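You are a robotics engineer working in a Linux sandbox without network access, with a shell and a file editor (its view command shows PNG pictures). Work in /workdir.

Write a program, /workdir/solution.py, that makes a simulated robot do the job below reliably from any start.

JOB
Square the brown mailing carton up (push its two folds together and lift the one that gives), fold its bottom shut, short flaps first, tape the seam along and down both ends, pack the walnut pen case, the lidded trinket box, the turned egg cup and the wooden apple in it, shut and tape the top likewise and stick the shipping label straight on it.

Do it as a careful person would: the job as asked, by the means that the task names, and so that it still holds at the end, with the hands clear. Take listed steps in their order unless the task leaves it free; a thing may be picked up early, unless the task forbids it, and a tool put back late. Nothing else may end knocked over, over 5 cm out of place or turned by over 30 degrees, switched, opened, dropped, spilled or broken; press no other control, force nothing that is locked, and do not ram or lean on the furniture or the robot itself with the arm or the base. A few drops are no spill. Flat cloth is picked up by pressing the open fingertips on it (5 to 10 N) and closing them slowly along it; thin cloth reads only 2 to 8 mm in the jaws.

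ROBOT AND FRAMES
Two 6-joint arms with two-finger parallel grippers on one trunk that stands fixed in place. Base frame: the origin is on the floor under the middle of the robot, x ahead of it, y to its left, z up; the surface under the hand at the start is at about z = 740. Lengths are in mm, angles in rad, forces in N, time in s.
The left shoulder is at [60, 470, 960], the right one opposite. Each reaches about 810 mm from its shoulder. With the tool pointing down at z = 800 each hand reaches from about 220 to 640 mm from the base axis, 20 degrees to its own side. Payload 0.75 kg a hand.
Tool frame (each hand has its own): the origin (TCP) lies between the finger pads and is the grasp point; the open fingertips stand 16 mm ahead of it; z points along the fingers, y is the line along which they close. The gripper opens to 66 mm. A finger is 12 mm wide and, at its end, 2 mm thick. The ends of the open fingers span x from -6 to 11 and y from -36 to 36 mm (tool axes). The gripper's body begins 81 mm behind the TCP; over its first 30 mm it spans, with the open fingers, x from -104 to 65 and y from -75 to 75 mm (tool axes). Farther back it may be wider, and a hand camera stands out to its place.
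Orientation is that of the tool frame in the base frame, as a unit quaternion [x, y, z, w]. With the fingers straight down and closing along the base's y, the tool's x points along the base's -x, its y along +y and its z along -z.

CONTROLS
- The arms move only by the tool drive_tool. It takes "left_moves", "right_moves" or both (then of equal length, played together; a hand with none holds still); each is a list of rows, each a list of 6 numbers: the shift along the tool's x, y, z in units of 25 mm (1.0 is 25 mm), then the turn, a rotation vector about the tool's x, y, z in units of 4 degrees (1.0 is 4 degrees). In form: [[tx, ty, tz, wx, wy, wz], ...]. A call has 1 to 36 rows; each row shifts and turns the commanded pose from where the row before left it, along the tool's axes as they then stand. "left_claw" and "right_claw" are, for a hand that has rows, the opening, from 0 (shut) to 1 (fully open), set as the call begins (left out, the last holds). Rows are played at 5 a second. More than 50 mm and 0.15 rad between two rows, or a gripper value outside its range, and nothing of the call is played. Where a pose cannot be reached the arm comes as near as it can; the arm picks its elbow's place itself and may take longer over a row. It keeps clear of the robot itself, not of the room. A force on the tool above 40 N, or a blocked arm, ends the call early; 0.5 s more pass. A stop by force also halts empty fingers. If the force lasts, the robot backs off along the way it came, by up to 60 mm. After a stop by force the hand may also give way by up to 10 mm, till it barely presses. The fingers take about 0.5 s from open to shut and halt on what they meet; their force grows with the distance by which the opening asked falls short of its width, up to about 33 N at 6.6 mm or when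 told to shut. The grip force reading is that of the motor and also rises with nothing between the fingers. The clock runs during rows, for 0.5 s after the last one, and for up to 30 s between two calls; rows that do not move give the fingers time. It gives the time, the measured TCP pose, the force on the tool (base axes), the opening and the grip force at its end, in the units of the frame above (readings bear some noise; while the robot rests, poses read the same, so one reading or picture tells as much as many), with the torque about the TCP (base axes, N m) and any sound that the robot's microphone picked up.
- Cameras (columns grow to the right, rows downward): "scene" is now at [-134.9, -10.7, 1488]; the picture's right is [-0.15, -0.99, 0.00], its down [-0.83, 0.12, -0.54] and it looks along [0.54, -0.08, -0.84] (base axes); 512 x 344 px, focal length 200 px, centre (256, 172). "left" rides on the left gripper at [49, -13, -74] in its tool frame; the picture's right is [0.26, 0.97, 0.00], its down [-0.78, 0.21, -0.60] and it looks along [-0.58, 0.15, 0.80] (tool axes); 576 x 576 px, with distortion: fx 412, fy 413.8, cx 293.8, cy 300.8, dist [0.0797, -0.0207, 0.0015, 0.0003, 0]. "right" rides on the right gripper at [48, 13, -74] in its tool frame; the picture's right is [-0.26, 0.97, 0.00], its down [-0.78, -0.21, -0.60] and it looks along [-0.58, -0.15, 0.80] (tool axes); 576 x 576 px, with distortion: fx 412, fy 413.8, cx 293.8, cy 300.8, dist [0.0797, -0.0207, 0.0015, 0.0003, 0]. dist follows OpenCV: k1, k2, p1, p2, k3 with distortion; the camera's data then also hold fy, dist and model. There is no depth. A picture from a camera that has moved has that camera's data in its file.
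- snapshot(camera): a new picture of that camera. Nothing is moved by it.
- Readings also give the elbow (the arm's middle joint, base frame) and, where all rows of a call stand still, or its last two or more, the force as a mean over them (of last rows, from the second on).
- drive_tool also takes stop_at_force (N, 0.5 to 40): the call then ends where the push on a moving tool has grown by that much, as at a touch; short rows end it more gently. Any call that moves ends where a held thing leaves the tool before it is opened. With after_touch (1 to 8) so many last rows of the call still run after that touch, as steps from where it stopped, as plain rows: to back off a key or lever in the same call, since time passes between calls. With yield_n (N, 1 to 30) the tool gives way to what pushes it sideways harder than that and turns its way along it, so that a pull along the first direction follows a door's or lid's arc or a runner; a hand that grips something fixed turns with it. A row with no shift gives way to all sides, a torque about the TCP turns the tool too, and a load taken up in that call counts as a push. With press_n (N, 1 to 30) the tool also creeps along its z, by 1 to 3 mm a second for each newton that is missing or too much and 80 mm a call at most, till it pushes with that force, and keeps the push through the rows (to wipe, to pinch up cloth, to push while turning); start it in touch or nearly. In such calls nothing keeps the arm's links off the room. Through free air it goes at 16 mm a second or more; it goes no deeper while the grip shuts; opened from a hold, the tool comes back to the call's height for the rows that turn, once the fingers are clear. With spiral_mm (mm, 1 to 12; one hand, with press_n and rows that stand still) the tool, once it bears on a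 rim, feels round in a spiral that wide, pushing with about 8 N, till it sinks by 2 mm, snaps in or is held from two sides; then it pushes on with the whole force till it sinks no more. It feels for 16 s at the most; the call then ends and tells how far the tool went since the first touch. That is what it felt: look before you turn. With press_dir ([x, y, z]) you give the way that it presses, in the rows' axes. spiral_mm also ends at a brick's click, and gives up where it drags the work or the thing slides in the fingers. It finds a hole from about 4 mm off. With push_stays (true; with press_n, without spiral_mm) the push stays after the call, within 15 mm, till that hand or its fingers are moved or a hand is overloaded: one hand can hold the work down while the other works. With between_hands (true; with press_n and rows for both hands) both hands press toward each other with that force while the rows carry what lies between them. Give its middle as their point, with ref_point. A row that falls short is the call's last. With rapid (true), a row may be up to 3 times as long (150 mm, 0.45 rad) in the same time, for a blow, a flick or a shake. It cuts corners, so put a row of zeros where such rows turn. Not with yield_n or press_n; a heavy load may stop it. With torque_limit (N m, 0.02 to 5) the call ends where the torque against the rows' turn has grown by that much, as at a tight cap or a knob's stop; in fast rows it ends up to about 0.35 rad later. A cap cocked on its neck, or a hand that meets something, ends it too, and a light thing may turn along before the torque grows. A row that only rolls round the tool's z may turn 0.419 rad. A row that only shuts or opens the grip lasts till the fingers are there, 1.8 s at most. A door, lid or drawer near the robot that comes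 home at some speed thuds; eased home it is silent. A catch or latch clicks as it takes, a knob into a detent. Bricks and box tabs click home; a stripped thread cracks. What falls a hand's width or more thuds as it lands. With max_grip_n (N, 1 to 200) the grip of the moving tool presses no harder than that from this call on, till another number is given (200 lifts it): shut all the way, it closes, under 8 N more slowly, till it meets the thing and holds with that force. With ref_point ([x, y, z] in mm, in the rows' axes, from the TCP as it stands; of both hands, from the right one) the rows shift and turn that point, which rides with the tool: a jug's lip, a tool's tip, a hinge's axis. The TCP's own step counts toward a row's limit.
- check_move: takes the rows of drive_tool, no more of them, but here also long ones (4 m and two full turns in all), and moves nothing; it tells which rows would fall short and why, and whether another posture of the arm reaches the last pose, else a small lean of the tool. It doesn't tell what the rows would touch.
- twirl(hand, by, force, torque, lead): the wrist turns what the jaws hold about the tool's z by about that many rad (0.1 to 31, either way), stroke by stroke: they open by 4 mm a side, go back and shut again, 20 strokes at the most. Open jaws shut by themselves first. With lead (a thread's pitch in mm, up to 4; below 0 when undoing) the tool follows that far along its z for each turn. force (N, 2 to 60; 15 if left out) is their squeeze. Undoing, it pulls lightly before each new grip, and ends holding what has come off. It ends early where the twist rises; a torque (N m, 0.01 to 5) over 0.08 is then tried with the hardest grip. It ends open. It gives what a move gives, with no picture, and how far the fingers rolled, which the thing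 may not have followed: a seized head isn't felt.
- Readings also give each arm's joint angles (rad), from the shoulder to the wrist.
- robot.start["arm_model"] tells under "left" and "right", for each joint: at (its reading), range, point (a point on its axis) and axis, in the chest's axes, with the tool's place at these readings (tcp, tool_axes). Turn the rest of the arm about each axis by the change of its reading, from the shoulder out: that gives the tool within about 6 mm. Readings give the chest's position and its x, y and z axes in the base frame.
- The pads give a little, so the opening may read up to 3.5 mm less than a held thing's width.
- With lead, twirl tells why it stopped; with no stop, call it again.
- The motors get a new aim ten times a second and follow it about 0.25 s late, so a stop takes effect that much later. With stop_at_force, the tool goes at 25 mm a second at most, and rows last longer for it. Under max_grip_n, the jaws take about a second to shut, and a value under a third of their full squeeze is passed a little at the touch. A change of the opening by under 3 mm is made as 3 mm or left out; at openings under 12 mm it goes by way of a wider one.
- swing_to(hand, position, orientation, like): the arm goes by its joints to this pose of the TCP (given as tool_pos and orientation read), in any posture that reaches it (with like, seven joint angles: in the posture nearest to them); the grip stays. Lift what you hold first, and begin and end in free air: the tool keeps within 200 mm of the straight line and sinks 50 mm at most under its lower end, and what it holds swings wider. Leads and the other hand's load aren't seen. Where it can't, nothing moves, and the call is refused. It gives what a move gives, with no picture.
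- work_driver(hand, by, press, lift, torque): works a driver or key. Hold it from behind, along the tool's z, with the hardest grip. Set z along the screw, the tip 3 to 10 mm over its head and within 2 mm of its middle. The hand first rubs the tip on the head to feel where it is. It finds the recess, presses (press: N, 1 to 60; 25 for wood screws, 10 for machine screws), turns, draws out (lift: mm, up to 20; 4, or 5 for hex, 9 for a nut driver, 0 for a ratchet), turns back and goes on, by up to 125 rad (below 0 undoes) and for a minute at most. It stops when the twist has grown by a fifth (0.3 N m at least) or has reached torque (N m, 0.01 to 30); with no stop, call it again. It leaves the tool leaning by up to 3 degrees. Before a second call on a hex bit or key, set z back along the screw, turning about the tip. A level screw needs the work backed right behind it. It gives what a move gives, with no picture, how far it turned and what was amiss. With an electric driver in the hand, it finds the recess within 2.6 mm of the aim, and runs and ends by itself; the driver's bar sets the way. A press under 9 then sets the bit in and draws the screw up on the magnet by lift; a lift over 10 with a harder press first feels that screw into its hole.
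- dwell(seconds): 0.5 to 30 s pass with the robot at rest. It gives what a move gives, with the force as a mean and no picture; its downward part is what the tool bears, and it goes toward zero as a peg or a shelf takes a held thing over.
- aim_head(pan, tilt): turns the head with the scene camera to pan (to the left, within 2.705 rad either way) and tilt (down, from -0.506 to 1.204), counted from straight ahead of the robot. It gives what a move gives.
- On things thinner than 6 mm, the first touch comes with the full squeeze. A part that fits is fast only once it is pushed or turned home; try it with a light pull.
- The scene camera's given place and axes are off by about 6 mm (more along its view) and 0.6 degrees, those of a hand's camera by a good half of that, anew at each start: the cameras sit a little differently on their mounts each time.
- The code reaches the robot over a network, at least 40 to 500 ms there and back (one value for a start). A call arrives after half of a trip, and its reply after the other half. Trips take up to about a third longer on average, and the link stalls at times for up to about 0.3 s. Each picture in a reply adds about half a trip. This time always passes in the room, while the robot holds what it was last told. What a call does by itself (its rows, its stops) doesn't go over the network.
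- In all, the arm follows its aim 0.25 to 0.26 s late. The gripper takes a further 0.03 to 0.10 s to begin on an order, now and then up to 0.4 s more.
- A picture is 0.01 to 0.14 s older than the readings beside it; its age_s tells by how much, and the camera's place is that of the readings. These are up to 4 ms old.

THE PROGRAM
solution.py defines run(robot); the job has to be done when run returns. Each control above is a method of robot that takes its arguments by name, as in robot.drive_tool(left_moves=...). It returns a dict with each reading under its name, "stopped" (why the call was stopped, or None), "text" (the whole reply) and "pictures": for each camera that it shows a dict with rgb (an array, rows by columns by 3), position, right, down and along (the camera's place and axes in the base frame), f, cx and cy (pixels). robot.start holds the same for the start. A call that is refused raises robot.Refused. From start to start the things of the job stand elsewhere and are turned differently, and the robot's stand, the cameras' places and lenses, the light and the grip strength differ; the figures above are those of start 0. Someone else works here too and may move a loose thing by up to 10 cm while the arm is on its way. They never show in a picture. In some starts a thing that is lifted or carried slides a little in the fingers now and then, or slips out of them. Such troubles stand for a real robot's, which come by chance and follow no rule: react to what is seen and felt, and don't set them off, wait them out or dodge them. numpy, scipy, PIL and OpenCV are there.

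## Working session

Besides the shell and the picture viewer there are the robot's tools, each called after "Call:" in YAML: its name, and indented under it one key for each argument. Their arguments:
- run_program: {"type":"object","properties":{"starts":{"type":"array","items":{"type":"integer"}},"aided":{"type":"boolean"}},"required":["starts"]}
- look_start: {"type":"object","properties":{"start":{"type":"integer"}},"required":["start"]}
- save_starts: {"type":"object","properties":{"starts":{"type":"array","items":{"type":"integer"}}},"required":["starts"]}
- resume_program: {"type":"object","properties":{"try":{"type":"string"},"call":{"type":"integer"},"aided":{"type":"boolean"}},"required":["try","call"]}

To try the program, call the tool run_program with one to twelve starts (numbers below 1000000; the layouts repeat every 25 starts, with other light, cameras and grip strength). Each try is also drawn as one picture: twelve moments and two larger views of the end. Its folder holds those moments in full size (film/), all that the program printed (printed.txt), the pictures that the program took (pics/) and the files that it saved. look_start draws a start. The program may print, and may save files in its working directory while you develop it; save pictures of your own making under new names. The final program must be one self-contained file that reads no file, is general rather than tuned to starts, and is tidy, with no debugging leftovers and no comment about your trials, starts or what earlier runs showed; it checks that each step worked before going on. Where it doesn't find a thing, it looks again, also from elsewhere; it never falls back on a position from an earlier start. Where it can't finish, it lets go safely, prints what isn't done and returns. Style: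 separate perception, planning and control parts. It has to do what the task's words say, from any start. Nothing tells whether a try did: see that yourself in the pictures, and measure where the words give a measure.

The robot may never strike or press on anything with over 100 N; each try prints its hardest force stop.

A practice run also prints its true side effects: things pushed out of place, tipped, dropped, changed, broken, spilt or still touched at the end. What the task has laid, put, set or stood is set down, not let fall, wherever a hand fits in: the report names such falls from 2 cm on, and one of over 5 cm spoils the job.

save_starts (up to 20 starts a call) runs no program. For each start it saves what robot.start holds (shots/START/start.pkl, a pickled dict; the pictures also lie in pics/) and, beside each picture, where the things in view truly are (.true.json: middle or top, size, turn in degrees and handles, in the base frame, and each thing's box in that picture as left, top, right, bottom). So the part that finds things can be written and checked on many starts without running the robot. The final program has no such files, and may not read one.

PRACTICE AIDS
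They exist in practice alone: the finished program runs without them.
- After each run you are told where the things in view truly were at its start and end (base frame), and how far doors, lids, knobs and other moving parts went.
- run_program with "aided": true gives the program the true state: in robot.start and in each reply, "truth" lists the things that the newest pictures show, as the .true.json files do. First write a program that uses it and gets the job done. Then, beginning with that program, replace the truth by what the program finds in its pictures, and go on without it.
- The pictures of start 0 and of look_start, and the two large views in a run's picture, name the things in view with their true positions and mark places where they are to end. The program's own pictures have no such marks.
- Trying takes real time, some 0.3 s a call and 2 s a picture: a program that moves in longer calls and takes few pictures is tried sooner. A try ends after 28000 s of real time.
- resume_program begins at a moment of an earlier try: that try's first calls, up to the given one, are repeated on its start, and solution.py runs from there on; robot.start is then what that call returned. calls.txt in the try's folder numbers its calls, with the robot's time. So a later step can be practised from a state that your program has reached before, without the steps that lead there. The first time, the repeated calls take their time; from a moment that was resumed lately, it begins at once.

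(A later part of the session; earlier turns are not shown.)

```bash
cd /workdir && cat src/40_paths.py src/42_routes.py src/50_control.py
```

```text
# ======================================================================================
# Planning: paths
# ======================================================================================


def pointing(direction, x_toward=None, roll=0.0):
    """A tool orientation with the fingers along direction."""
    return axes(direction, -X if x_toward is None else np.asarray(x_toward, float)) @ rz(roll)


def straight_paths(ways, speed, least=1, spin=None):
    """Joint paths, one step a row, for {key: (arm, joints now, poses from the present one on)}.
    All ways have equally many poses and pass them together."""
    paths = {key: [q] for key, (_, q, _) in ways.items()}
    legs = len(next(iter(ways.values()))[2]) - 1
    step, spin = speed * ROW_TIME, spin or min(speed / 1000, 0.12)
    lengths = [max(max(np.array(way[k].apart(way[k + 1])) / [step, spin]) for _, _, way in ways.values())
               for k in range(legs)]
    lengths = np.maximum(lengths, least / legs)
    marks = np.r_[0, np.cumsum(lengths) + 1e-6 * np.arange(1, legs + 1)]
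    for mark in np.linspace(0, marks[-1], int(np.ceil(marks[-1])) + 1)[1:]:
        k = min(np.searchsorted(marks, mark) - 1, legs - 1)
        for key, (arm, _, way) in ways.items():
            pose = way[k].toward(way[k + 1], (mark - marks[k]) / (marks[k + 1] - marks[k]))
            q = arm.joints(pose, paths[key][-1])
            if q is None or arm.spare(q) < -0.04 or np.max(np.abs(q - paths[key][-1])) > 0.9:
                raise Failed(f"the {arm.name} arm can't pass {np.round(pose.p)}")
            paths[key].append(q)
    return {key: path[1:] for key, path in paths.items()}


def joint_path(arm, corners, speed=170.0):
    """A path through sets of joint angles, one step a row, easing in and out."""
    fine = np.concatenate([np.linspace(a, b, 24, endpoint=False) for a, b in zip(corners, corners[1:])]
                          + [corners[-1:]])
    poses = [arm.tool(q) for q in fine]
    steps = [max(*(np.array(a.apart(b)) / [speed * ROW_TIME, min(speed / 1400, 0.125)]), change / 0.14)
             for a, b, change in zip(poses, poses[1:], np.abs(np.diff(fine, axis=0)).max(axis=1))]
    marks = np.r_[0, np.cumsum(np.add(steps, 1e-6))]
    count = int(np.ceil(marks[-1])) + 2
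    pace = np.cumsum(np.minimum(1, np.minimum(np.arange(count) + 1, count - np.arange(count)) / 2.5))
    return list(np.column_stack([np.interp(pace / pace[-1] * marks[-1], marks, joint)
                                 for joint in fine.T]))


def looking(arm, eye, target, up):
    """The tool pose that puts the hand's camera at eye, with target in the picture's middle."""
    camera = axes(np.asarray(target, float) - eye, np.cross(np.asarray(target, float) - eye, up))
    return Pose(eye, camera) @ arm.mount.inverse()


def calibration_postures(arm, middle, count=8):
    """Postures that show the flat carton from many sides and tell most about the arm's errors."""
    rng, probe = np.random.default_rng(0), Arm(arm.name)
    marks = middle + np.array([[x, y, 0] for x in (-110, 110) for y in (-150, 150)])
    options = []
    for _ in range(6000):
        eye = middle + rng.uniform([-250, -400, 230], [150, 400, 450])
        up = rz(rng.uniform(0, 2 * np.pi))[:, 0]
        pose = looking(arm, eye, middle, up).turned(np.zeros(3), eye)
        pose = pose.turned(8 * DEG * pose.R[:, 1], eye)
        q = arm.joints(pose)
        if (arm.spare(q) > 0.12 and q[4] > 0.35 and abs(q[3]) < 1.5 and abs(q[5]) < 2.4
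                and 930 < pose.p[2] and 250 < pose.p[0] < 600 and pose.R[2, 2] < -0.2
                and 340 < np.linalg.norm(eye - middle) < 540):
            def seen(errors):
                probe.errors = errors
                local = camera_pose(probe, q).inverse()(marks)
                return (local[:, :2] / local[:, 2:]).ravel() * 412

            J = np.column_stack([seen(0.01 * e) - seen(0 * e) for e in np.diag(ERROR_SPREAD)]) * 100
            options.append((q, J.T @ J))
            if len(options) == 80:
                break
    chosen, information = [], np.eye(12)
    while options and len(chosen) < count:
        best = int(np.argmax([np.linalg.slogdet(information + gain)[1] for _, gain in options]))
        q, gain = options.pop(best)
        chosen.append(q)
        information += gain
    return chosen


def in_turn(start, postures):
    """The postures in an order that keeps the moves between them short."""
    left, ordered = list(postures), [start]
    while left:
        ordered.append(left.pop(int(np.argmin([np.abs(q - ordered[-1]).max() for q in left]))))
    return ordered[1:]


# ======================================================================================
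# Planning: keeping clear
# ======================================================================================

# Balls (x, y, z, radius) that cover a finger, counted from its inner face, and the gripper's body.
FINGER_BALLS = np.array([[3.8, 2, 11, 5], [4, 4, 2, 9], [4, 7, -12, 13], [-7, 12, -28, 13],
                         [11, 12, -28, 13], [-15, 16, -45, 15], [15, 16, -45, 15],
                         [-8, 16, -68, 16], [8, 16, -68, 16]])
BODY_BALLS = np.array([[x, y, -92, 18] for x in (-20, 12) for y in (-62, -31, 0, 31, 62)]
                      + [[x, y, -122, 25] for x in (-85, -55) for y in (-10, 10)]
                      + [[54, -10, -86, 19], [54, 10, -86, 19], [-10, 0, -122, 33],
                         [0, 0, -165, 38], [0, 0, -200, 40]])


def balls_in(part):
    """Balls that cover a block."""
    radius = max(part.size.min() * 0.62, 14.0)
    counts = np.ceil(part.size / (1.62 * radius)).astype(int)
    grid = itertools.product(*[((np.arange(n) + 0.5) / n - 0.5) * s for n, s in zip(counts, part.size)])
    centres = part.pose(list(grid))
    return np.column_stack([centres, np.full(len(centres), radius)])


def hand_balls(gap, carried=()):
    """The gripper, and the blocks that it carries, as balls in the tool's frame."""
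    finger = FINGER_BALLS + [0, gap / 2, 0, 0]
    return np.concatenate([finger, finger * [1, -1, 1, 1], BODY_BALLS, *map(balls_in, carried)])


def arm_balls(arm, q, balls):
    """The hand's balls and the links' in the room."""
    tool, points, _ = arm.chain(q)
    links = np.r_[np.linspace(points[0], points[2], 6)[2:], np.linspace(points[2], points[3], 8)[1:-1]]
    return np.r_[np.column_stack([tool(balls[:, :3]), balls[:, 3]]),
                 np.column_stack([links, np.full(len(links), 34.0)])]


def ball_gap(some, others):
    apart = np.linalg.norm(some[:, None, :3] - others[:, :3], axis=2)
    return np.min(apart - some[:, 3:] - others[:, 3])


class Room:
    """What a hand has to keep clear of: blocks, and the balls of the other arm."""

    def __init__(self, blocks, other=None):
        self.centres = np.array([part.pose.p for part in blocks])
        self.turns = np.array([part.pose.R for part in blocks])
        self.halves = np.array([part.size / 2 for part in blocks])
        self.rounding = np.array([[part.rounding] for part in blocks])
        self.other = other

    def clearance(self, balls):
        local = (balls[None, :, :3] - self.centres[:, None]) @ self.turns
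        beyond = np.abs(local) - self.halves[:, None]
        x, y, z = beyond[..., 0] + self.rounding, beyond[..., 1] + self.rounding, beyond[..., 2]
        side = np.hypot(np.maximum(x, 0), np.maximum(y, 0)) + np.minimum(np.maximum(x, y), 0) - self.rounding
        distance = np.hypot(np.maximum(side, 0), np.maximum(z, 0)) + np.minimum(np.maximum(side, z), 0)
        least = np.min(distance - balls[:, 3])
        if self.other is not None:
            least = min(least, ball_gap(balls, self.other) - 10)
        return least


def plan_route(arm, balls, start, goal, room, margin=22.0):
    """Sets of joint angles from start to goal between which the arm keeps clear."""
    reach = np.array([600, 600, 450, 250, 250, 150.0])

    def clearance(q):
        return room.clearance(arm_balls(arm, q, balls))

    def length(corners):
        return sum(np.linalg.norm((b - a) * reach) for a, b in zip(corners, corners[1:]))

    ends = [(q, clearance(q) - 2) for q in (start, goal)]

    def free(a, b):
        count = int(length([a, b]) / 14) + 2
        for k in sorted(range(1, count), key=lambda k: -(k & -k)):
            q = a + (b - a) * k / count
            if clearance(q) < min(margin, *[room + 0.1 * length([q, end]) for end, room in ends]):
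                return False
        return True

    def ways_out(q):
        tool = arm.tool(q)
        for back, up in ((0, 0), (50, 0), (0, 70), (60, 60), (0, 150), (120, 0), (50, 170), (30, 260)):
            out = arm.joints(tool.backed(back).shifted(Z * up), q)
            if back + up == 0:
                yield [q]
            elif arm.spare(out) > 0 and out[4] * np.sign(q[4]) > 0.2 and free(q, out):
                yield [q, out]

    if free(start, goal):
        return [start, goal]
    options = sorted((a + b[::-1] for a in ways_out(start) for b in list(ways_out(goal))), key=length)
    rng = np.random.default_rng(0)
    for detour in [0] + [0.4] * 4 + [0.8] * 8:
        for corners in options:
            k = int(np.argmax([length(corners[i:i + 2]) for i in range(len(corners) - 1)])) + 1
            a, b = corners[k - 1], corners[k]
            middle = (a + b) / 2 + detour * (rng.normal(size=6) * [0.5, 0.5, 0.5, 1, 0.6, 1] - [0, 0.6, 0, 0, 0, 0])
            if arm.spare(middle) > 0 and abs(middle[4]) > 0.2 and clearance(middle) > min(margin, ends[0][1], ends[1][1]) \
                    and free(a, middle) and free(middle, b):
                return corners[:k] + [middle] + corners[k:]
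    raise Failed(f"the {arm.name} arm finds no clear way to {np.round(arm.tool(goal).p)}")


class Way:
    """Tool poses that an arm is to pass. start holds the joint angles for the first one, and
    room the least distance (mm) on the way from an obstacle or from the end of the arm's reach."""

    def __init__(self, arm, poses, balls, room, detail=None):
        self.poses, self.detail, self.start, self.room, self.balls = poses, detail, None, -1000.0, []
        path = [arm.joints(poses[0])]
        for pose in poses[1:]:
            path.append(None if path[-1] is None else arm.joints(pose, path[-1]))
        if any(q is None for q in path):
            return
        path = np.array(path)
        flipped = path * [1, 1, 1, 1, -1, 1]
        flipped[:, [3, 5]] = wrap(flipped[:, [3, 5]] + np.pi)
        for joints, penalty in ((path, 0), (flipped, 12)):
            steady = len(joints) < 2 or np.abs(np.diff(joints, axis=0)).max() < 1.2
            spare = min(200 * min(map(arm.spare, joints)), 200 * (np.abs(joints[:, 4]).min() - 0.15), 60)
            if steady and min(spare, 25) - penalty > min(self.room, 25):
                self.start, self.room = joints[0], spare
        if self.room > -10:
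            self.balls = [arm_balls(arm, q, balls) for q in path]
            self.room = min(self.room, *map(room.clearance, self.balls))

    def __getitem__(self, index):
        return self.poses[index]

    def gap_to(self, other):
        """The least distance to another way, passed in step with this one."""
        return min(ball_gap(a, b) for a, b in zip(self.balls, other.balls))


def best_way(arm, options, balls, room, enough=25.0):
    """Of options (cost, poses, detail), the way with the most room for its cost, or None."""
    best, top = None, -np.inf
    for cost, poses, detail in options:
        if enough - cost > top:
            way = Way(arm, poses, balls, room, detail)
            if min(way.room, enough) - cost > top:
                best, top = way, min(way.room, enough) - cost
    return best


# ======================================================================================
# Control
# ======================================================================================

ROW_TIME = 0.2


class Hand:
    """What one arm has been told, and what it has read."""

    point = np.zeros(3)

    def __init__(self, name):
        self.name, self.arm = name, Arm(name)
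        self.motor = self.read = self.force = self.gap = None
        self.sent = None             # the commanded pose, as the robot counts it
        self.goal = None             # the joint angles wanted, as motor readings
        self.sense = np.zeros(6)     # the way each joint moved last
        self.trim = np.zeros(6)      # correction learnt at the present goal
        self.push = np.zeros(3)      # force that the tool is to exert
        self.point = np.zeros(3)     # where on the tool it does so
        self.load = None             # weight (N) of what it carries, and its place on the tool

    @property
    def q(self):
        return self.goal + self.arm.offsets

    @property
    def aim(self):
        return self.arm.tool(self.q)

    @property
    def pose(self):
        return self.arm.tool(self.motor + self.arm.offsets)

    def restart(self):
        """Takes the measured pose for the commanded one, as the robot does after a stop."""
        self.sent, self.goal = self.read, self.motor.copy()
        self.sense, self.trim, self.push = np.zeros(6), np.zeros(6), np.zeros(3)

    @property
    def lag(self):
        return self.aim(self.point) - self.pose(self.point)

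    def lean_in(self, sideways, upright, press=None):
        """Adds the push that makes up for the tool's lag, up to the given forces. Along press,
        if that is given, the push is just that."""
        free = np.eye(3) if press is None else np.eye(3) - np.outer(unit(press), unit(press))
        values, ways = np.linalg.eigh(self.arm.stiffness(self.q, self.aim(self.point)))
        stiffness = ways * np.minimum(values, 0.8) @ ways.T
        push = free @ (self.push + 0.8 * stiffness @ free @ self.lag)
        push[:2] *= min(1, sideways / (np.linalg.norm(push[:2]) + 1e-9))
        push[2] = np.clip(push[2], -upright, upright)
        self.push = push if press is None else push + press

    def row(self, q, push=None):
        """The row that leads to true joint angles q, ahead of friction, push and load."""
        goal = q - self.arm.offsets
        step = goal - self.goal
        self.sense = np.clip(self.sense + step / (0.15 * DEG), -1, 1)
        self.trim *= np.exp(-np.abs(step) / (6 * DEG))
        self.goal, tool = goal, self.arm.tool(q)
        if push is not None:
            self.push = np.array(push, float)
        torques = self.arm.torques(q, self.push, tool(self.point))
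        if self.load is not None:
            torques += self.arm.torques(q, Z * self.load[0], tool(self.load[1]))
        target = self.arm.tool(goal + self.trim - self.arm.friction_lag(q, self.sense)
                               + torques / JOINT_STIFFNESS)
        distance, angle = self.sent.apart(target)
        target = self.sent.toward(target, min(1, 49 / max(distance, 1e-6), 0.147 / max(angle, 1e-6)))
        change, self.sent = self.sent.inverse() @ target, target
        return [*map(float, change.p / 25), *map(float, turn_vector(change.R) / (4 * DEG))]


class Body:
    """Moves the arms along true poses and takes pictures."""

    def __init__(self, robot):
        self.robot = robot
        self.hands = {name: Hand(name) for name in HANDS}
        self.left, self.right = self.hands["left"], self.hands["right"]
        self.take(robot.start)
        for hand in self.hands.values():
            hand.restart()

    def take(self, reply):
        self.reply = reply
        for name, hand in self.hands.items():
            hand.read = Pose(reply[f"{name}_tool_pos"],
                             Rotation.from_quat(reply[f"{name}_orientation"]).as_matrix())
            rough = np.delete(np.array(reply[f"{name}_joint angles"], float), 2)
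            fine = hand.arm.joints(hand.read, rough)
            agree = fine is not None and np.max(np.abs(fine - rough)) < 0.008
            hand.motor = fine if agree else rough
            hand.force = np.array(reply[f"{name}_force"], float)
            hand.gap = reply[f"{name}_finger_gap"]

    def follow(self, paths, claws=None, pushes=None, **options):
        """Plays joint paths ({hand: one set of angles a row}) together. pushes gives, for a
        hand, the force to exert at each row. Returns why it stopped early, or None."""
        count = max(len(path) for path in paths.values())
        for first in range(0, count, 36):
            call = dict(options)
            for hand, path in paths.items():
                force = (pushes or {}).get(hand, [None])
                call[f"{hand.name}_moves"] = [
                    hand.row(path[min(k, len(path) - 1)], force[min(k, len(force) - 1)])
                    for k in range(first, min(first + 36, count))]
                if claws and hand in claws:
                    call[f"{hand.name}_claw"] = float(np.clip(claws[hand] / FULL_GAP, 0, 1))
            self.take(self.robot.drive_tool(**call))
            if self.reply["stopped"]:
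                for hand in paths:
                    hand.restart()
                return self.reply["stopped"]
        return None

    def travel(self, hand, corners, speed=170.0, gap=None):
        """Goes through sets of joint angles. Rows can't lead through a straight wrist, so that
        stretch is made by the joints."""
        legs = [[corners[0]]]
        for a, b in zip(corners, corners[1:]):
            if a[4] * b[4] < 0:
                before, after = np.clip((a[4] + np.sign(a[4]) * np.array([-0.2, 0.2])) / (a[4] - b[4]), 0, 1)
                legs[-1].append(a + (b - a) * before)
                legs.append([a + (b - a) * after])
            legs[-1].append(b)
        for leg in legs:
            if leg is not legs[0]:
                self.swing(hand, leg[0])
            if self.follow({hand: joint_path(hand.arm, leg, speed)}, None if gap is None else {hand: gap}):
                raise Failed(f"the {hand.name} arm was stopped on its way")

    def swing(self, hand, q):
        goal = q - hand.arm.offsets
        target = hand.arm.tool(goal)
        self.take(self.robot.swing_to(
            hand=hand.name, position=target.p.tolist(), like=np.insert(goal, 2, 0.0).tolist(),
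            orientation=Rotation.from_matrix(target.R).as_quat().tolist()))
        sense = np.sign(goal - hand.goal)
        hand.restart()
        if self.reply["stopped"] or np.max(np.abs(hand.motor - goal)) > 0.2:
            raise Failed(f"the {hand.name} arm did not swing through")
        hand.sent, hand.goal, hand.sense = target, goal, sense

    def move(self, goals, speed=120.0, pushes=None, rows=1, **options):
        """Moves hands straight to poses ({hand: pose, or a list of poses}), together."""
        ways = {hand: [hand.aim] + (way if isinstance(way, list) else [way])
                for hand, way in goals.items()}
        paths = straight_paths({hand: (hand.arm, hand.q, way) for hand, way in ways.items()}, speed, rows)
        ramps = {hand: np.linspace(hand.push, force, len(paths[hand]) + 1)[1:]
                 for hand, force in (pushes or {}).items()}
        return self.follow(paths, pushes=ramps, **options)

    def trace(self, goals, step=9.0, most=(12, 12), extra=1, gaps=None):
        """As move, but step by step, pushing as hard as it takes to stay on the way, within
        most (sideways and upright, N). extra more steps are spent at the end. gaps gives a
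        hand's openings along the way."""
        ways = {hand: (hand.arm, hand.q, [hand.aim] + (way if isinstance(way, list) else [way]))
                for hand, way in goals.items()}
        paths = straight_paths(ways, step / (2 * ROW_TIME), spin=0.06)
        count = len(next(iter(paths.values())))
        for k in range(0, count + 2 * extra, 2):
            for hand in goals:
                hand.lean_in(*most)
            claws = {hand: np.interp((k + 2) / count, np.linspace(0, 1, len(each)), each)
                     for hand, each in (gaps or {}).items()}
            stopped = self.follow({hand: path[k:k + 2] or path[-1:] for hand, path in paths.items()}, claws)
            if stopped:
                return stopped
        return None

    def settle(self, *hands, within=1.2):
        """Corrects the command until the free-moving hands read where they should be."""
        for _ in range(4):
            off = [hand for hand in hands if np.any(np.array(hand.pose.apart(hand.aim))
                                                    > [within, 0.6 * within * DEG])]
            if not off:
                return
            for hand in off:
                miss = hand.goal - hand.motor
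                clear = np.abs(miss) > 0.08 * DEG
                hand.sense = np.where(clear, np.sign(miss), hand.sense)
                hand.trim = np.clip(hand.trim + 0.8 * miss * clear, -3 * DEG, 3 * DEG)
            self.follow({hand: [hand.q] for hand in off})

    def claw(self, hand, gap, rows=3, **options):
        return self.follow({hand: [hand.q] * rows}, claws={hand: gap}, **options)

    def look(self, hand):
        picture = self.robot.snapshot(camera=hand.name)["pictures"][hand.name]
        view = View(picture, hand.name, hand.motor.copy())
        motor = hand.arm.joints(view.pose @ CAMERA_MOUNT[hand.name].inverse(), hand.motor)
        if motor is not None and np.max(np.abs(motor - hand.motor)) < 0.03:
            view.motor = motor
        view.pose = camera_pose(hand.arm, view.motor)
        return view

    def overview(self):
        return View(self.robot.snapshot(camera="scene")["pictures"]["scene"])

    def aim_head(self, pan, tilt):
        self.take(self.robot.aim_head(pan=pan, tilt=tilt))
```

```bash
cd /workdir && cat ex/dev.py; cat tools/build.sh tools/mock.py tools/vm.py tools/tv.py
```

```text
Block.rounding=0.
import pickle, os, sys, json, time
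np.set_printoptions(precision=1, suppress=True, linewidth=200)
PARK={'left':np.array([0.15,-0.15,1.6,0,1.6,0]),'right':np.array([0.0,-0.15,1.6,0,1.6,0])}
class Tap:
    """counts calls, keeps the newest truth"""
    def __init__(s,robot,n0=0):
        s.r=robot; s.start=robot.start; s.Refused=robot.Refused; s.n=n0; s.T={}; s.note(robot.start)
    def note(s,rep):
        for t in rep.get('truth') or []: s.T[t['name'].replace('brown mailing carton','c').strip()]=dict(t,n=s.n)
    def __getattr__(s,k):
        if k.startswith('__'): raise AttributeError(k)
        def f(**a):
            rep=getattr(s.r,k)(**a); s.n+=1; s.note(rep)
            if rep.get('stopped'): print(s.n,'STOP',rep['stopped'])
            for l in rep.get('text','').split('\n'):
                if l and 'joints allow' not in l and not l.startswith(('time','left_','right_','chest','head pan')) and k!='snapshot' and not rep.get('stopped'): print(s.n,l[:160])
            return rep
        return f
class _P(pickle.Pickler):
    def persistent_id(s,o): return o.__name__ if isinstance(o,type) and globals().get(o.__name__) is o else None
class _U(pickle.Unpickler):
    def persistent_load(s,n): return globals()[n]
def dump(o,path):
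    with open(path,'wb') as f: _P(f).dump(o)
def undump(path): return _U(open(path,'rb')).load()
def save(name,b,**k):
    r=b.robot; b.robot=None; dump((r.n,b,k),f'ck_{name}.pkl'); b.robot=r; print('checkpoint',name,'call',r.n)
def load(robot,path):
    n,b,k=undump('/workdir/runs/'+path); b.robot=Tap(robot,n); return b,k
def swing(b,h,q,speed=170): return b.follow({h:joint_path(h.arm,[h.q,np.array(q,float)],speed)})
def goto(b,h,pose,speed=170,flip=False):
    q=h.arm.joints(pose,flip if flip is not False else h.q)
    if h.arm.spare(q)<0: raise Failed('unreachable %s %s'%(pose.p,q))
    return swing(b,h,q,speed)
def show(b,h,tag=''):
    d=h.pose.p-h.aim.p
    print(b.robot.n,tag,h.name[0],h.pose.p,'err',d,turn_vector(h.pose.R@h.aim.R.T)/DEG,'F',h.force,'push',h.push,'gap',h.gap)
def angles(b):
    T=b.robot.T; n=b.robot.n
    return ' '.join('%s=%.0f'%(''.join(w[0] for w in k.split()[1:]),t['now']) for k,t in sorted(T.items()) if 'now' in t and k[:2]=='c ' and t['n']==n)
def snap(b,cam='scene',tag=''):
    v=b.overview() if cam=='scene' else b.look(b.hands[cam])
    T=b.robot.T; n=b.robot.n
    print(n,'snap',cam,tag,angles(b),*[(k,T[k].get('centre',T[k].get('top')),T[k].get('yaw'),T[k].get('tilt')) for k in('c','red tape gun') if k in T and T[k]['n']==n])
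    keep(b,v,cam,tag)
    return v
def begin(robot):
    b=Body(Tap(robot))
    b.follow({h:joint_path(h.arm,[h.q,PARK[h.name]]) for h in b.hands.values()})
    b.aim_head(-0.25,0.9); c=find_flat_carton(b.overview()); O=[]; V=[]; F=[]
    for h in b.hands.values():
        W=[]
        for q in in_turn(h.q,calibration_postures(h.arm,c(FLAT_MIDDLE))):
            swing(b,h,q); v=b.look(h); W.append(v); V.append((h.name,v.motor,b.robot.n)); o=lock_on(v,flat_carton(c))
            if o: O.append(o)
        swing(b,h,PARK[h.name]); F.append(Fingertips(W))
    dump((V,c,b.robot.T),'calviews.pkl'); c,m=calibrate({n:h.arm for n,h in b.hands.items()},O,F,c)
    print('carton',c.p,c.yaw/DEG,'miss',np.round(m,2).tolist())
    for h in b.hands.values(): print(h.name,h.arm.errors[:6]/DEG,h.arm.errors[6:9])
    return b,c

def keep(b,v,cam,tag=''):
    os.makedirs('v',exist_ok=True); n=b.robot.n; cv2.imwrite('v/%03d_%s.png'%(n,cam),v.rgb[...,::-1])
    dump(dict(position=v.pose.p,right=v.pose.R[:,0],down=v.pose.R[:,1],along=v.pose.R[:,2],f=v.focal[0],fy=v.focal[1],cx=v.centre[0]+.5,cy=v.centre[1]+.5,dist=v.dist,hand=v.hand,motor=v.motor,tools={k:h.pose for k,h in b.hands.items()},gaps={k:h.gap for k,h in b.hands.items()},T=b.robot.T,n=n,tag=tag),'v/%03d_%s.pkl'%(n,cam))

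def tipat(p,R,side=0,gap=66,x=3.8,z=16): return Pose(np.array(p,float)-R@np.array([x,side*gap/2,z]),R)
DOWN=pointing(-Z)
def tr(b,name='c'):
    """truth pose of the front wall in my frame: x along wall to right, y to top flaps, z inward"""
    return b.robot.T[name]
def gun_at(p,travel,elev):
    """gun pose: roller centre at p, handle elev degrees above the travel direction"""
    t=unit(travel); back=t*np.cos(elev*DEG)+Z*np.sin(elev*DEG); Rm=axes(np.cross(Z,t),-back)
    return Pose(np.array(p,float)-Rm@ROLLER,Rm)
def view(b,h,eye,tgt,ups=(Z,-Z,X,-X,Y,-Y),tilt=14,tag=''):
    eye=np.array(eye,float)
    for u in ups:
        P=looking(h.arm,eye,tgt,u); P=P.turned(tilt*DEG*P.R[:,1],eye); q=h.arm.joints(P,h.q)
        if h.arm.spare(q)>0.03: break
    else: print('no view',eye); return
    goto(b,h,P); return snap(b,h.name,tag)

W4=on_table(412.5,-147.6,-89.28*DEG)@on_table(405,-150,-90*DEG).inverse()
NAMES=('front','right','back','left')
def truth_blocks(b,W=W4):
    out=[]
    for n,t in b.robot.T.items():
        if ('gun' in n and getattr(b.right,'carried',())) or n[:2]=='c ' or n=='c' or 'size' not in t or 'centre' not in t or 'leaflet' in n: continue
        P=W@Pose(t['centre'],rz(t['yaw']*DEG))
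        if 'gun' in n:
            if t['centre'][2]<780: out+=[p.placed(P@Pose([0,0,-29])) for p in THINGS["tape gun"].blocks]
        else: out.append(Block(P,np.maximum(t['size'],2)))
    return out
UP=np.array([0,0,2,0,-.6,0])
def route(b,h,goal,c=None,gap=None,carried=(),speed=170,margin=22,near=None):
    q=h.arm.joints(goal,near) if isinstance(goal,Pose) else np.array(goal,float)
    if h.arm.spare(q)<0: raise Failed('unreachable %s %s'%(goal.p,q))
    o=b.left if h is b.right else b.right
    room=Room(FIXTURES+truth_blocks(b)+(c.blocks() if c else []),arm_balls(o.arm,o.q,hand_balls(o.gap,getattr(o,'carried',()))))
    balls=hand_balls(h.gap if gap is None else gap,carried or getattr(h,'carried',()))
    cl=room.clearance(arm_balls(h.arm,q,balls))
    if cl<5: print('goal clearance',h.name,round(cl))
    return b.travel(h,plan_route(h.arm,balls,h.q,q,room,margin),speed,gap)
def truth_carton(b,c,W=W4,age=0,quiet=False):
    """fit the model to the truth's centres and angles"""
    T={k:t for k,t in b.robot.T.items() if t['n']>=b.robot.n-age}; c=Carton(c.pose,c.lean,c.flaps); ends=('bottom','top')[::getattr(b,'up',1)]; pts=[]
    names=NAMES if getattr(b,'up',1)==1 else ('back','right','front','left')
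    for k,n in enumerate(names):
        t=T.get('c' if n=='front' else f'c {n} wall')
        if t:
            pts.append((3*k,t['centre']))
            if 'now' in t:
                a=(180-t['now'] if n=='back' else t['now'])*DEG; c.lean=a if getattr(b,'up',1)==1 else np.pi-a
        for e in (0,1):
            t=T.get(f'c {n} {ends[e]} flap')
            if t: pts.append((3*k+1+e,t['centre'])); c.flaps[e,k]=t['now']*DEG
    if len(pts)<3: print('few truth points'); return c
    B=c.placed(Pose()).blocks(); a=np.array([B[i].pose.p for i,_ in pts]); q=W([p for _,p in pts])
    Rm=Rotation.align_vectors(np.r_[q-q.mean(0),c.pose.R.T*3],np.r_[a-a.mean(0),np.eye(3)*3])[0].as_matrix(); c.pose=Pose(q.mean(0)-Rm@a.mean(0),Rm)
    if not quiet: print(b.robot.n,'carton',c.pose.p,'x',c.pose.R[:,0]*100,'z',c.pose.R[:,2]*100,'lean %.1f'%(c.lean/DEG),np.round(c.flaps/DEG).astype(int).tolist(),'miss %.1f'%np.abs(c.pose(a)-q).max(),len(pts))
    return c
def see(b,c,cam='scene'):
    v=b.overview() if cam=='scene' else b.look(b.hands[cam]); keep(b,v,cam); return truth_carton(b,c)
def room_for(b,h,extra=(),other=True):
    o=b.left if h is b.right else b.right
    return Room(FIXTURES+truth_blocks(b)+list(extra),arm_balls(o.arm,o.q,hand_balls(o.gap,getattr(o,'carried',()))) if other else None)
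def judge(b,h,poses,gap,extra=(),carried=()):
    """least of reach spare (scaled to mm) and clearance along poses"""
    room=room_for(b,h,extra,False); balls=hand_balls(gap,carried); q=None; worst=1e9
    for P in poses:
        q2=h.arm.joints(P,q)
        if q2 is None or (q is not None and np.abs(q2-q).max()>1.2): return -1e3
        q=q2; worst=min(worst,200*h.arm.spare(q),200*(abs(q[4])-.15),room.clearance(arm_balls(h.arm,q,balls)))
    return worst
def clasp(b,c,path,walls,spot=(0,0),force=7,gap=50,hook=None):
    """path: carton poses; walls: (left hand's, right hand's); spot: (along y or x, along z) in the carton's frame"""
    ways={}; n=len(path)
    for h,k in zip((b.left,b.right),walls):
        Wl=c.placed(Pose()).wall(k); nrm=-Wl.R[:,1]; p=Wl.p+CARD*nrm+Z*spot[1]+(Y if k%2 else X)*spot[0]; best=(-1e9,)
        for a in np.arange(0,360,15)*DEG:
            d=turn(nrm*a)@Z
            for t0,t1 in itertools.product((-32,-20,0,20,32),repeat=2):
                ts=np.interp(np.arange(n),[1,n-2],[t0,t1])*DEG
                if ((path[0].R@d)[2]*t0<0 or (path[-1].R@d)[2]*t1<0): continue
                way=[P@tipat(p,axes(-nrm*np.cos(t)-d*np.sin(t),d),x=3.8-4.6*np.clip(t/.1,-1,1)) for P,t in zip(path,ts)]
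                s=min(judge(b,h,[way[0].backed(30)]+way[::2]+[way[-1],way[-1].backed(30)],gap),35)-.05*abs(t0-t1)-.02*abs(t0)
                if s>best[0]: best=(s,way,a/DEG,t0,t1,c.pose.R@nrm)
        print(h.name,'clasp',np.round(best[0]),best[2:5]); ways[h]=best
    for h,w in ways.items(): route(b,h,w[1][0].shifted(25*w[5]),c,gap=gap)
    b.move({h:w[1][0].shifted(5*w[5]) for h,w in ways.items()},60); b.settle(*ways)
    b.move({h:w[1][0] for h,w in ways.items()},20,rows=8,pushes={h:-force*w[5] for h,w in ways.items()})
    for h in ways: show(b,h)
    N={h:[P.R@c.pose.R.T@w[5] for P in path] for h,w in ways.items()}
    for i,j in ((1,2),(2,n//2),(n//2,n-1),(n-1,n)):
        b.move({h:w[1][i:j] for h,w in ways.items()},70 if j<n else 30,pushes={h:-force*N[h][j-1] for h in ways})
        if hook: print('  want',path[j-1].p); hook(c.placed(path[j-1]))
    b.move({h:w[1][-1].shifted(3*N[h][-1]) for h,w in ways.items()},20,rows=6,pushes={h:0*Z for h in ways})
    b.move({h:w[1][-1].shifted(25*N[h][-1]) for h,w in ways.items()},60)
    return c.placed(path[-1])
def flip_path(P0,P1,high,steps=9,vec=None):
    a=Pose([*P0.p[:2],P0.p[2]+25],P0.R); z=Pose([*P1.p[:2],P1.p[2]+20],P1.R)
    vec=turn_vector(P1.R@P0.R.T) if vec is None else vec; rest=turn_vector(P1.R@(turn(vec)@P0.R).T)
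    mid=[]
    for s in np.linspace(0,1,steps):
        p=a.p+(z.p-a.p)*s; p[2]=max(p[2],high if .1<s<.9 else (p[2]+high)/2); mid.append(Pose(p,turn(rest*s)@turn(vec*s)@P0.R))
    return [P0,a]+mid+[z,P1]

def carry_path(P0,P1,corners,clear=50,steps=9,vec=None):
    """carton poses from P0 to P1, lowest corner clear above the table in between"""
    vec=turn_vector(P1.R@P0.R.T) if vec is None else vec; rest=turn_vector(P1.R@(turn(vec)@P0.R).T); mid=[]
    for s in np.linspace(0,1,steps):
        P=Pose(P0.p+(P1.p-P0.p)*s,turn(rest*s)@turn(vec*s)@P0.R); mid.append(P.shifted(Z*(TABLE+clear-P(corners)[:,2].min())))
    return [P0]+mid+[P1]
def best(b,h,cands,gap,extra=(),carried=(),cap=30):
    top=(-1e9,None,None)
    for tag,cost,way in cands:
        if cap-cost<top[0]: continue
        s=min(judge(b,h,way,gap,extra,carried),cap)-cost
        if s>top[0]: top=(s,way,tag)
    print(h.name,'best %.0f'%top[0],top[2]); return top[1]
def leaning(lean,az,roll): return axes(-Z*np.cos(lean*DEG)-np.sin(lean*DEG)*rz(az*DEG)[:,0],rz(roll*DEG)[:,0])
def flap_stroke(c,k,angles,radii,R,s=0,end=0):
    """closed tips on the outer face"""
    out=[]
    for a,r in zip(angles,radii):
        F=c.flap(k,end,a*DEG); n=-F.R[:,1]
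        out.append(tipat(F([s,-CARD/2,r])+n*(4.6*abs(n@R[:,0])+2*abs(n@R[:,1])),R))
    return out

def pair(b,cl,cr,gap,extra=(),cap=25,keep=14):
    """best pair of ways, also clear of each other"""
    tops=[]
    for h,cands in ((b.left,cl),(b.right,cr)):
        sc=sorted(((min(judge(b,h,way,gap,extra),cap+15)-cost,tag,way) for tag,cost,way in cands),key=lambda t:-t[0])[:keep]
        tops.append([(s,tag,way,[arm_balls(h.arm,h.arm.joints(P),hand_balls(gap)) for P in way]) for s,tag,way in sc if s>-500])
    def apart(A,B): return min(np.min(np.linalg.norm(a[:,None,:3]-c[:,:3],axis=2)-a[:,3:]-c[:,3]) for a,c in zip(A,B))
    s,l,r,d=max(((min(l[0],r[0],apart(l[3],r[3]))+.1*(l[0]+r[0]),l,r,apart(l[3],r[3])) for l in tops[0] for r in tops[1]),key=lambda t:t[0])
    print('pair L %.0f'%l[0],l[1],'R %.0f'%r[0],r[1],'apart %.0f'%d); return {b.left:l[2],b.right:r[2]}
def stand_up(b,c,P1,k=2):
    R=b.right; local=c.placed(Pose()); path=carry_path(c.pose,P1,local.boxes().reshape(-1,3),45)
    def cands():
        for sg in (1,-1):
            G=local.hinge(k)@Pose([0,0,-3],axes(-Z,sg*X)); g=path[0]@G; ax=unit(np.cross(Z,g.R[:,2]))
            yield sg,0,[g.backed(d).turned(ax*t*DEG,g.backed(d)([0,0,16])) for d,t in ((105,30),(50,18))]+[P@G for P in path]+[(P1@G).backed(100)]
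    way=best(b,R,cands(),56)
    route(b,R,way[0],c,gap=56); b.move({R:way[1:3]},80); b.settle(R); b.claw(R,0)
    b.move({R:way[3]},60); b.move({R:way[4:-2]},120); b.move({R:way[-2].shifted(2*Z)},40); b.settle(R)
    b.claw(R,30); b.move({R:way[-1]},80); return see(b,c.placed(P1))
def face_way(c,k,A,rr,lean0,lean1,side,sg,s=0,end=0):
    H=c.hinge(k,end); out=[]
    for a,r in zip(A,rr):
        R=H.R@ry(side*DEG)@rx(np.clip(85-a,lean1,lean0)*DEG)@axes(-Z,sg*Y); out+=flap_stroke(c,k,[a],[r],R,s,end)
    return out
def closed_way(c,k,A,rr,leans,sg,s=0,end=0):
    H=c.hinge(k,end); return [flap_stroke(c,k,[a],[r],H.R@rx(l*DEG)@axes(-Z,sg*X),s,end)[0] for a,r,l in zip(A,rr,leans)]
def lag(b,h,tag=''):
    q=h.arm.joints(h.sent,h.motor); T=np.array(b.reply[h.name+'_ft_torque'])
    tq=h.arm.torques(h.motor,h.force,h.read.p)+h.arm.chain(h.motor)[2]@T
    print(b.robot.n,tag,h.name[0],'err',h.pose.p-h.aim.p,'F',h.force,'read-sent deg',np.round((h.motor-q)/DEG,2).tolist(),'tq',np.round(tq,2).tolist(),'sense',h.sense)

def shift_standing(b,c,P1,k=2):
    R=b.right; local=c.placed(Pose()); path=carry_path(c.pose,P1,local.boxes().reshape(-1,3),12,5)
    def cands():
        for sg in (1,-1):
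            G=local.hinge(k)@Pose([0,0,-3],axes(-Z,sg*X)); yield sg,0,[(path[0]@G).backed(105)]+[P@G for P in path]+[(P1@G).backed(105)]
    way=best(b,R,cands(),36)
    route(b,R,way[0],c,gap=36); b.move({R:way[1]},80); b.settle(R); b.claw(R,0)
    b.move({R:way[2]},60); b.move({R:way[3:-2]},120); b.move({R:way[-2].shifted(2*Z)},40); b.settle(R)
    b.claw(R,30); b.move({R:way[-1]},80); return see(b,c.placed(P1))

def open_way(c,k,A,rr,leans,sg,s=0,gap=66,side=0):
    """outer finger's tip on the flap, closing along the stroke"""
    H=c.hinge(k); out=[]
    for a,r,l in zip(A,rr,leans):
        R=H.R@ry(side*DEG)@rx(l*DEG)@axes(-Z,sg*X); F=c.flap(k,0,a*DEG); n=-F.R[:,1]
        out.append(tipat(F([s,-CARD/2,r])+n*(4.6*abs(n@R[:,0])),R,sg,gap+2))
    return out
def pinch_way(c,k,A,beta,sg,e=1):
    z=-(e*X*np.sin(beta*DEG)+Z*np.cos(beta*DEG)); G=Pose([0,0,0],axes(z,sg*np.cross(Y,z)))
    G=tipat(np.array([e*102.5,0,71])+z*26-Z*14*(beta/90)**2,G.R)
    return [c.flap(k,0,a*DEG)@G for a in A]

LOG=[]; _take=Body.take
def take(s,reply):
    _take(s,reply)
    for h in s.hands.values():
        if h.sent is not None:
            q=h.arm.joints(h.sent,h.motor)
            if q is not None: LOG.append(np.r_[getattr(s.robot,'n',0),h.arm.side,q,h.motor,h.force,reply[h.name+'_ft_torque'],h.sense,h.push])
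    np.save('log.npy',np.array(LOG))
Body.take=take

def apart(b):
    A,C=[arm_balls(h.arm,h.q,hand_balls(h.gap,getattr(h,'carried',()))) for h in (b.left,b.right)]
    return np.min(np.linalg.norm(A[:,None,:3]-C[:,:3],axis=2)-A[:,3:]-C[:,3])
def tapes(b): return [{k:v for k,v in t.items() if k not in('box','n')} for n,t in b.robot.T.items() if 'tape' in n and 'gun' not in n]

def rollto(b,c,grip,pts,press=5,quiet=False):
    R=b.right; t=-c.pose.R[:,0]; R.point=grip.inverse()(ROLLER)
    for x,z,e,a in pts:
        N=None if a is None else -press*(c.pose.R@[np.cos(a*DEG),0,np.sin(a*DEG)])
        R.lean_in(12,12,N); b.move({R:gun_at(c.pose([x,0,z]),t,e)@grip},60,rows=2)
        if not quiet: print(b.robot.n,int(x),int(z),int(e),'lag',R.lag@c.pose.R,'push',R.push@c.pose.R,'F',R.force@c.pose.R,R.gap)
#!/bin/sh
# tools/build.sh [experiment]  -> solution.py
cd /workdir
if [ -n "$1" ]; then cat src/*.py ex/dev.py "$@" > solution.py; else cat src/*.py > solution.py; fi
python3 -m py_compile solution.py
"""kinematic stand-in: catches refused rows and python errors. usage: mock.py [ckpt]"""
import sys,pickle,numpy as np
sys.argv.append('')
exec(open('/workdir/solution.py').read())
import os; os.makedirs('/workdir/tmp/mock/pics',exist_ok=True); os.chdir('/workdir/tmp/mock')
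class Mock:
    class Refused(Exception): pass
    def __init__(s):
        s.start=pickle.load(open('/workdir/shots/4/start.pkl','rb')); s.A={h:Arm(h) for h in HANDS}; s.t=0; s.gap={h:66. for h in HANDS}; s.low=1e9
        s.q={h:np.delete(s.start[h+'_joint angles'],2) for h in HANDS}; s.P={h:s.A[h].tool(s.q[h]) for h in HANDS}
    def sync(s,b):
        for n,h in b.hands.items(): s.P[n]=h.sent; s.q[n]=h.motor
    def rep(s):
        r=dict(s.start,stopped=None,text='',time=s.t,truth=[])
        for h in HANDS:
            r[h+'_tool_pos']=s.P[h].p; r[h+'_orientation']=Rotation.from_matrix(s.P[h].R).as_quat(); r[h+'_joint angles']=np.insert(s.q[h],2,0); r[h+'_finger_gap']=s.gap[h]
        return r
    def drive_tool(s,**a):
        n=set()
        for h in HANDS:
            if h+'_moves' not in a: continue
            assert 1<=len(a[h+'_moves'])<=36; n.add(len(a[h+'_moves']))
            if h+'_claw' in a: s.gap[h]=max(a[h+'_claw']*66,3)
            for r in a[h+'_moves']:
                r=np.array(r); assert np.linalg.norm(r[:3])<=2 and np.linalg.norm(r[3:])*4*DEG<=.15
                s.P[h]=s.P[h]@Pose(r[:3]*25,turn(r[3:]*4*DEG)); q=s.A[h].joints(s.P[h],s.q[h])
                if s.A[h].spare(q)<-0.05: print('MOCK limit',h,s.P[h].p,q)
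                if q is not None: s.q[h]=q
        assert len(n)==1; s.t+=.2*n.pop()+.5
        return s.rep()
    def snapshot(s,camera): return dict(pictures=s.start['pictures'],text='',stopped=None)
    def swing_to(s,hand,position,orientation,like): s.q[hand]=np.delete(like,2); s.P[hand]=s.A[hand].tool(s.q[hand]); s.t+=3; return s.rep()
    def aim_head(s,**k): return s.rep()
    def dwell(s,**k): return s.rep()
_load=load
def load(robot,path):
    b,k=_load(robot,path); robot.sync(b); return b,k
def begin(robot):
    b=Body(Tap(robot)); b.follow({h:joint_path(h.arm,[h.q,PARK[h.name]]) for h in b.hands.values()}); c=on_table(405,-150,-90*DEG)
    if sys.argv[1]=='cal':
      for h in b.hands.values():
        for q in in_turn(h.q,calibration_postures(h.arm,c(FLAT_MIDDLE))):
            P=joint_path(h.arm,[h.q,q]); print(h.name,q,h.arm.tool(q).p,min(h.arm.tool(x).p[2] for x in P),max(h.arm.tool(x).p[0] for x in P)); swing(b,h,q)
        swing(b,h,PARK[h.name])
    return b,c
if sys.argv[1]!='v': show=lambda *a,**k:None
import collections,json,glob
def _d(): return dict(now=0,n=-1,centre=[400,-150,800],yaw=-90,tilt=0)
_T=[t for v in json.load(open(glob.glob('/workdir/shots/4/pics/*scene.true.json')[0])).values() if isinstance(v,list) for t in v if isinstance(t,dict) and 'carton' not in t['name']]
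Tap.note=lambda s,rep: s.__dict__.setdefault('T',{}) or s.__dict__.__setitem__('T',collections.defaultdict(_d,{t['name']:dict(t,n=-1) for t in _T}))
def truth_carton(b,c,*a,**k): c=c.placed(c.pose); c.flaps[0]=np.maximum(c.flaps[0],0.7*(c.flaps[0].max()>1)); return c
keep=lambda *a,**k:None
_snap=snap
snap=lambda b,cam='scene',tag='': b.overview()
m=Mock(); run(m); print('mock ok, time',m.t)
"""montage of the newest run's v/ pictures: vm.py cols scale [numbers | f<k> for film frames]"""
import sys,glob,cv2,numpy as np,os
sys.path.append('/workdir/tools'); from mont import mont
d=os.environ.get('RUN') or sorted(glob.glob('/workdir/runs/*'))[-1]; ims=[]
sel=sys.argv[3:]
fs=[glob.glob(d+'/film/%02d_*'%int(s[1:]))[0] if s[0]=='f' else glob.glob(d+'/v/%03d_*.png'%int(s))[0] for s in sel] if sel else [f for f in sorted(glob.glob(d+'/v/*.png')) if 'scene' not in f]
for f in fs:
    im=cv2.imread(f)
    if 'film' in f: im=cv2.resize(im[40:340,170:570],None,fx=1.44,fy=1.44,interpolation=cv2.INTER_CUBIC)
    if 'scene' in f: im=cv2.resize(im[70:286,112:400],None,fx=2,fy=2,interpolation=cv2.INTER_CUBIC)
    im=(255*(im/255.)**0.65).astype(np.uint8); cv2.putText(im,os.path.basename(f)[:-4],(4,22),0,.8,(0,255,255),2); ims.append(im)
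mont(ims,'/workdir/tmp/m.png',int(sys.argv[1]),float(sys.argv[2]))
"""test finding on the saved start pictures"""
import glob,json,pickle,os,sys,time
for f in sorted(glob.glob('/workdir/src/[1-4]*.py')): exec(open(f).read())
np.set_printoptions(precision=1,suppress=True,linewidth=200)
L=pickle.load(open('/workdir/tmp/layouts.pkl','rb'))
TN={'tape gun':'red tape gun','label':'shipping label','trinket box':'lidded trinket box','apple':'wooden apple','pen case':'walnut pen case','egg cup':'turned egg cup'}
t0=time.time()
for s in map(int,sys.argv[1:]) if sys.argv[1:] else range(25):
    st=pickle.load(open(f'/workdir/shots/{s}/start.pkl','rb')); v=View(st['pictures']['scene']); c,yaw,T=L[s]; P=Pose(c,rz(yaw))
    for h in HANDS: v.hide(arm_balls(Arm(h),np.delete(st[h+'_joint angles'],2),hand_balls(66)))
    f=find_on_table([v],FLAT_LOOKS,np.pi,facing=-SQUARE)
    if f is None: print(s,'no carton'); continue
    v.balance(colour_gains([v],f)); v.pose=v.pose@Pose(); said=v.pose; e=head_error(v,P); others=list(flat_carton(P)); line='%2d %s %.1f'%(s,(f.p-P.p)[:2],(f.yaw-yaw)/DEG)
    for n,th in THINGS.items():
        p=find_on_table([v],th.looks,th.symmetry,others=others); t=T.get(TN[n])
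        if p is None: line+=' | %s -'%n[:3]; continue
        others+=[p(x) for x in sum(th.looks.values(),[])]
        line+=' | %s %s'%(n[:3],'?' if t is None else '%.0f %.0f'%tuple(p.p[:2]-t['centre'][:2])+(' %.0fd'%(wrap(p.yaw-(t['yaw']+90*(n=='label'))*DEG,np.pi)/DEG) if th.symmetry else ''))
    print(line)
print(time.time()-t0)
```

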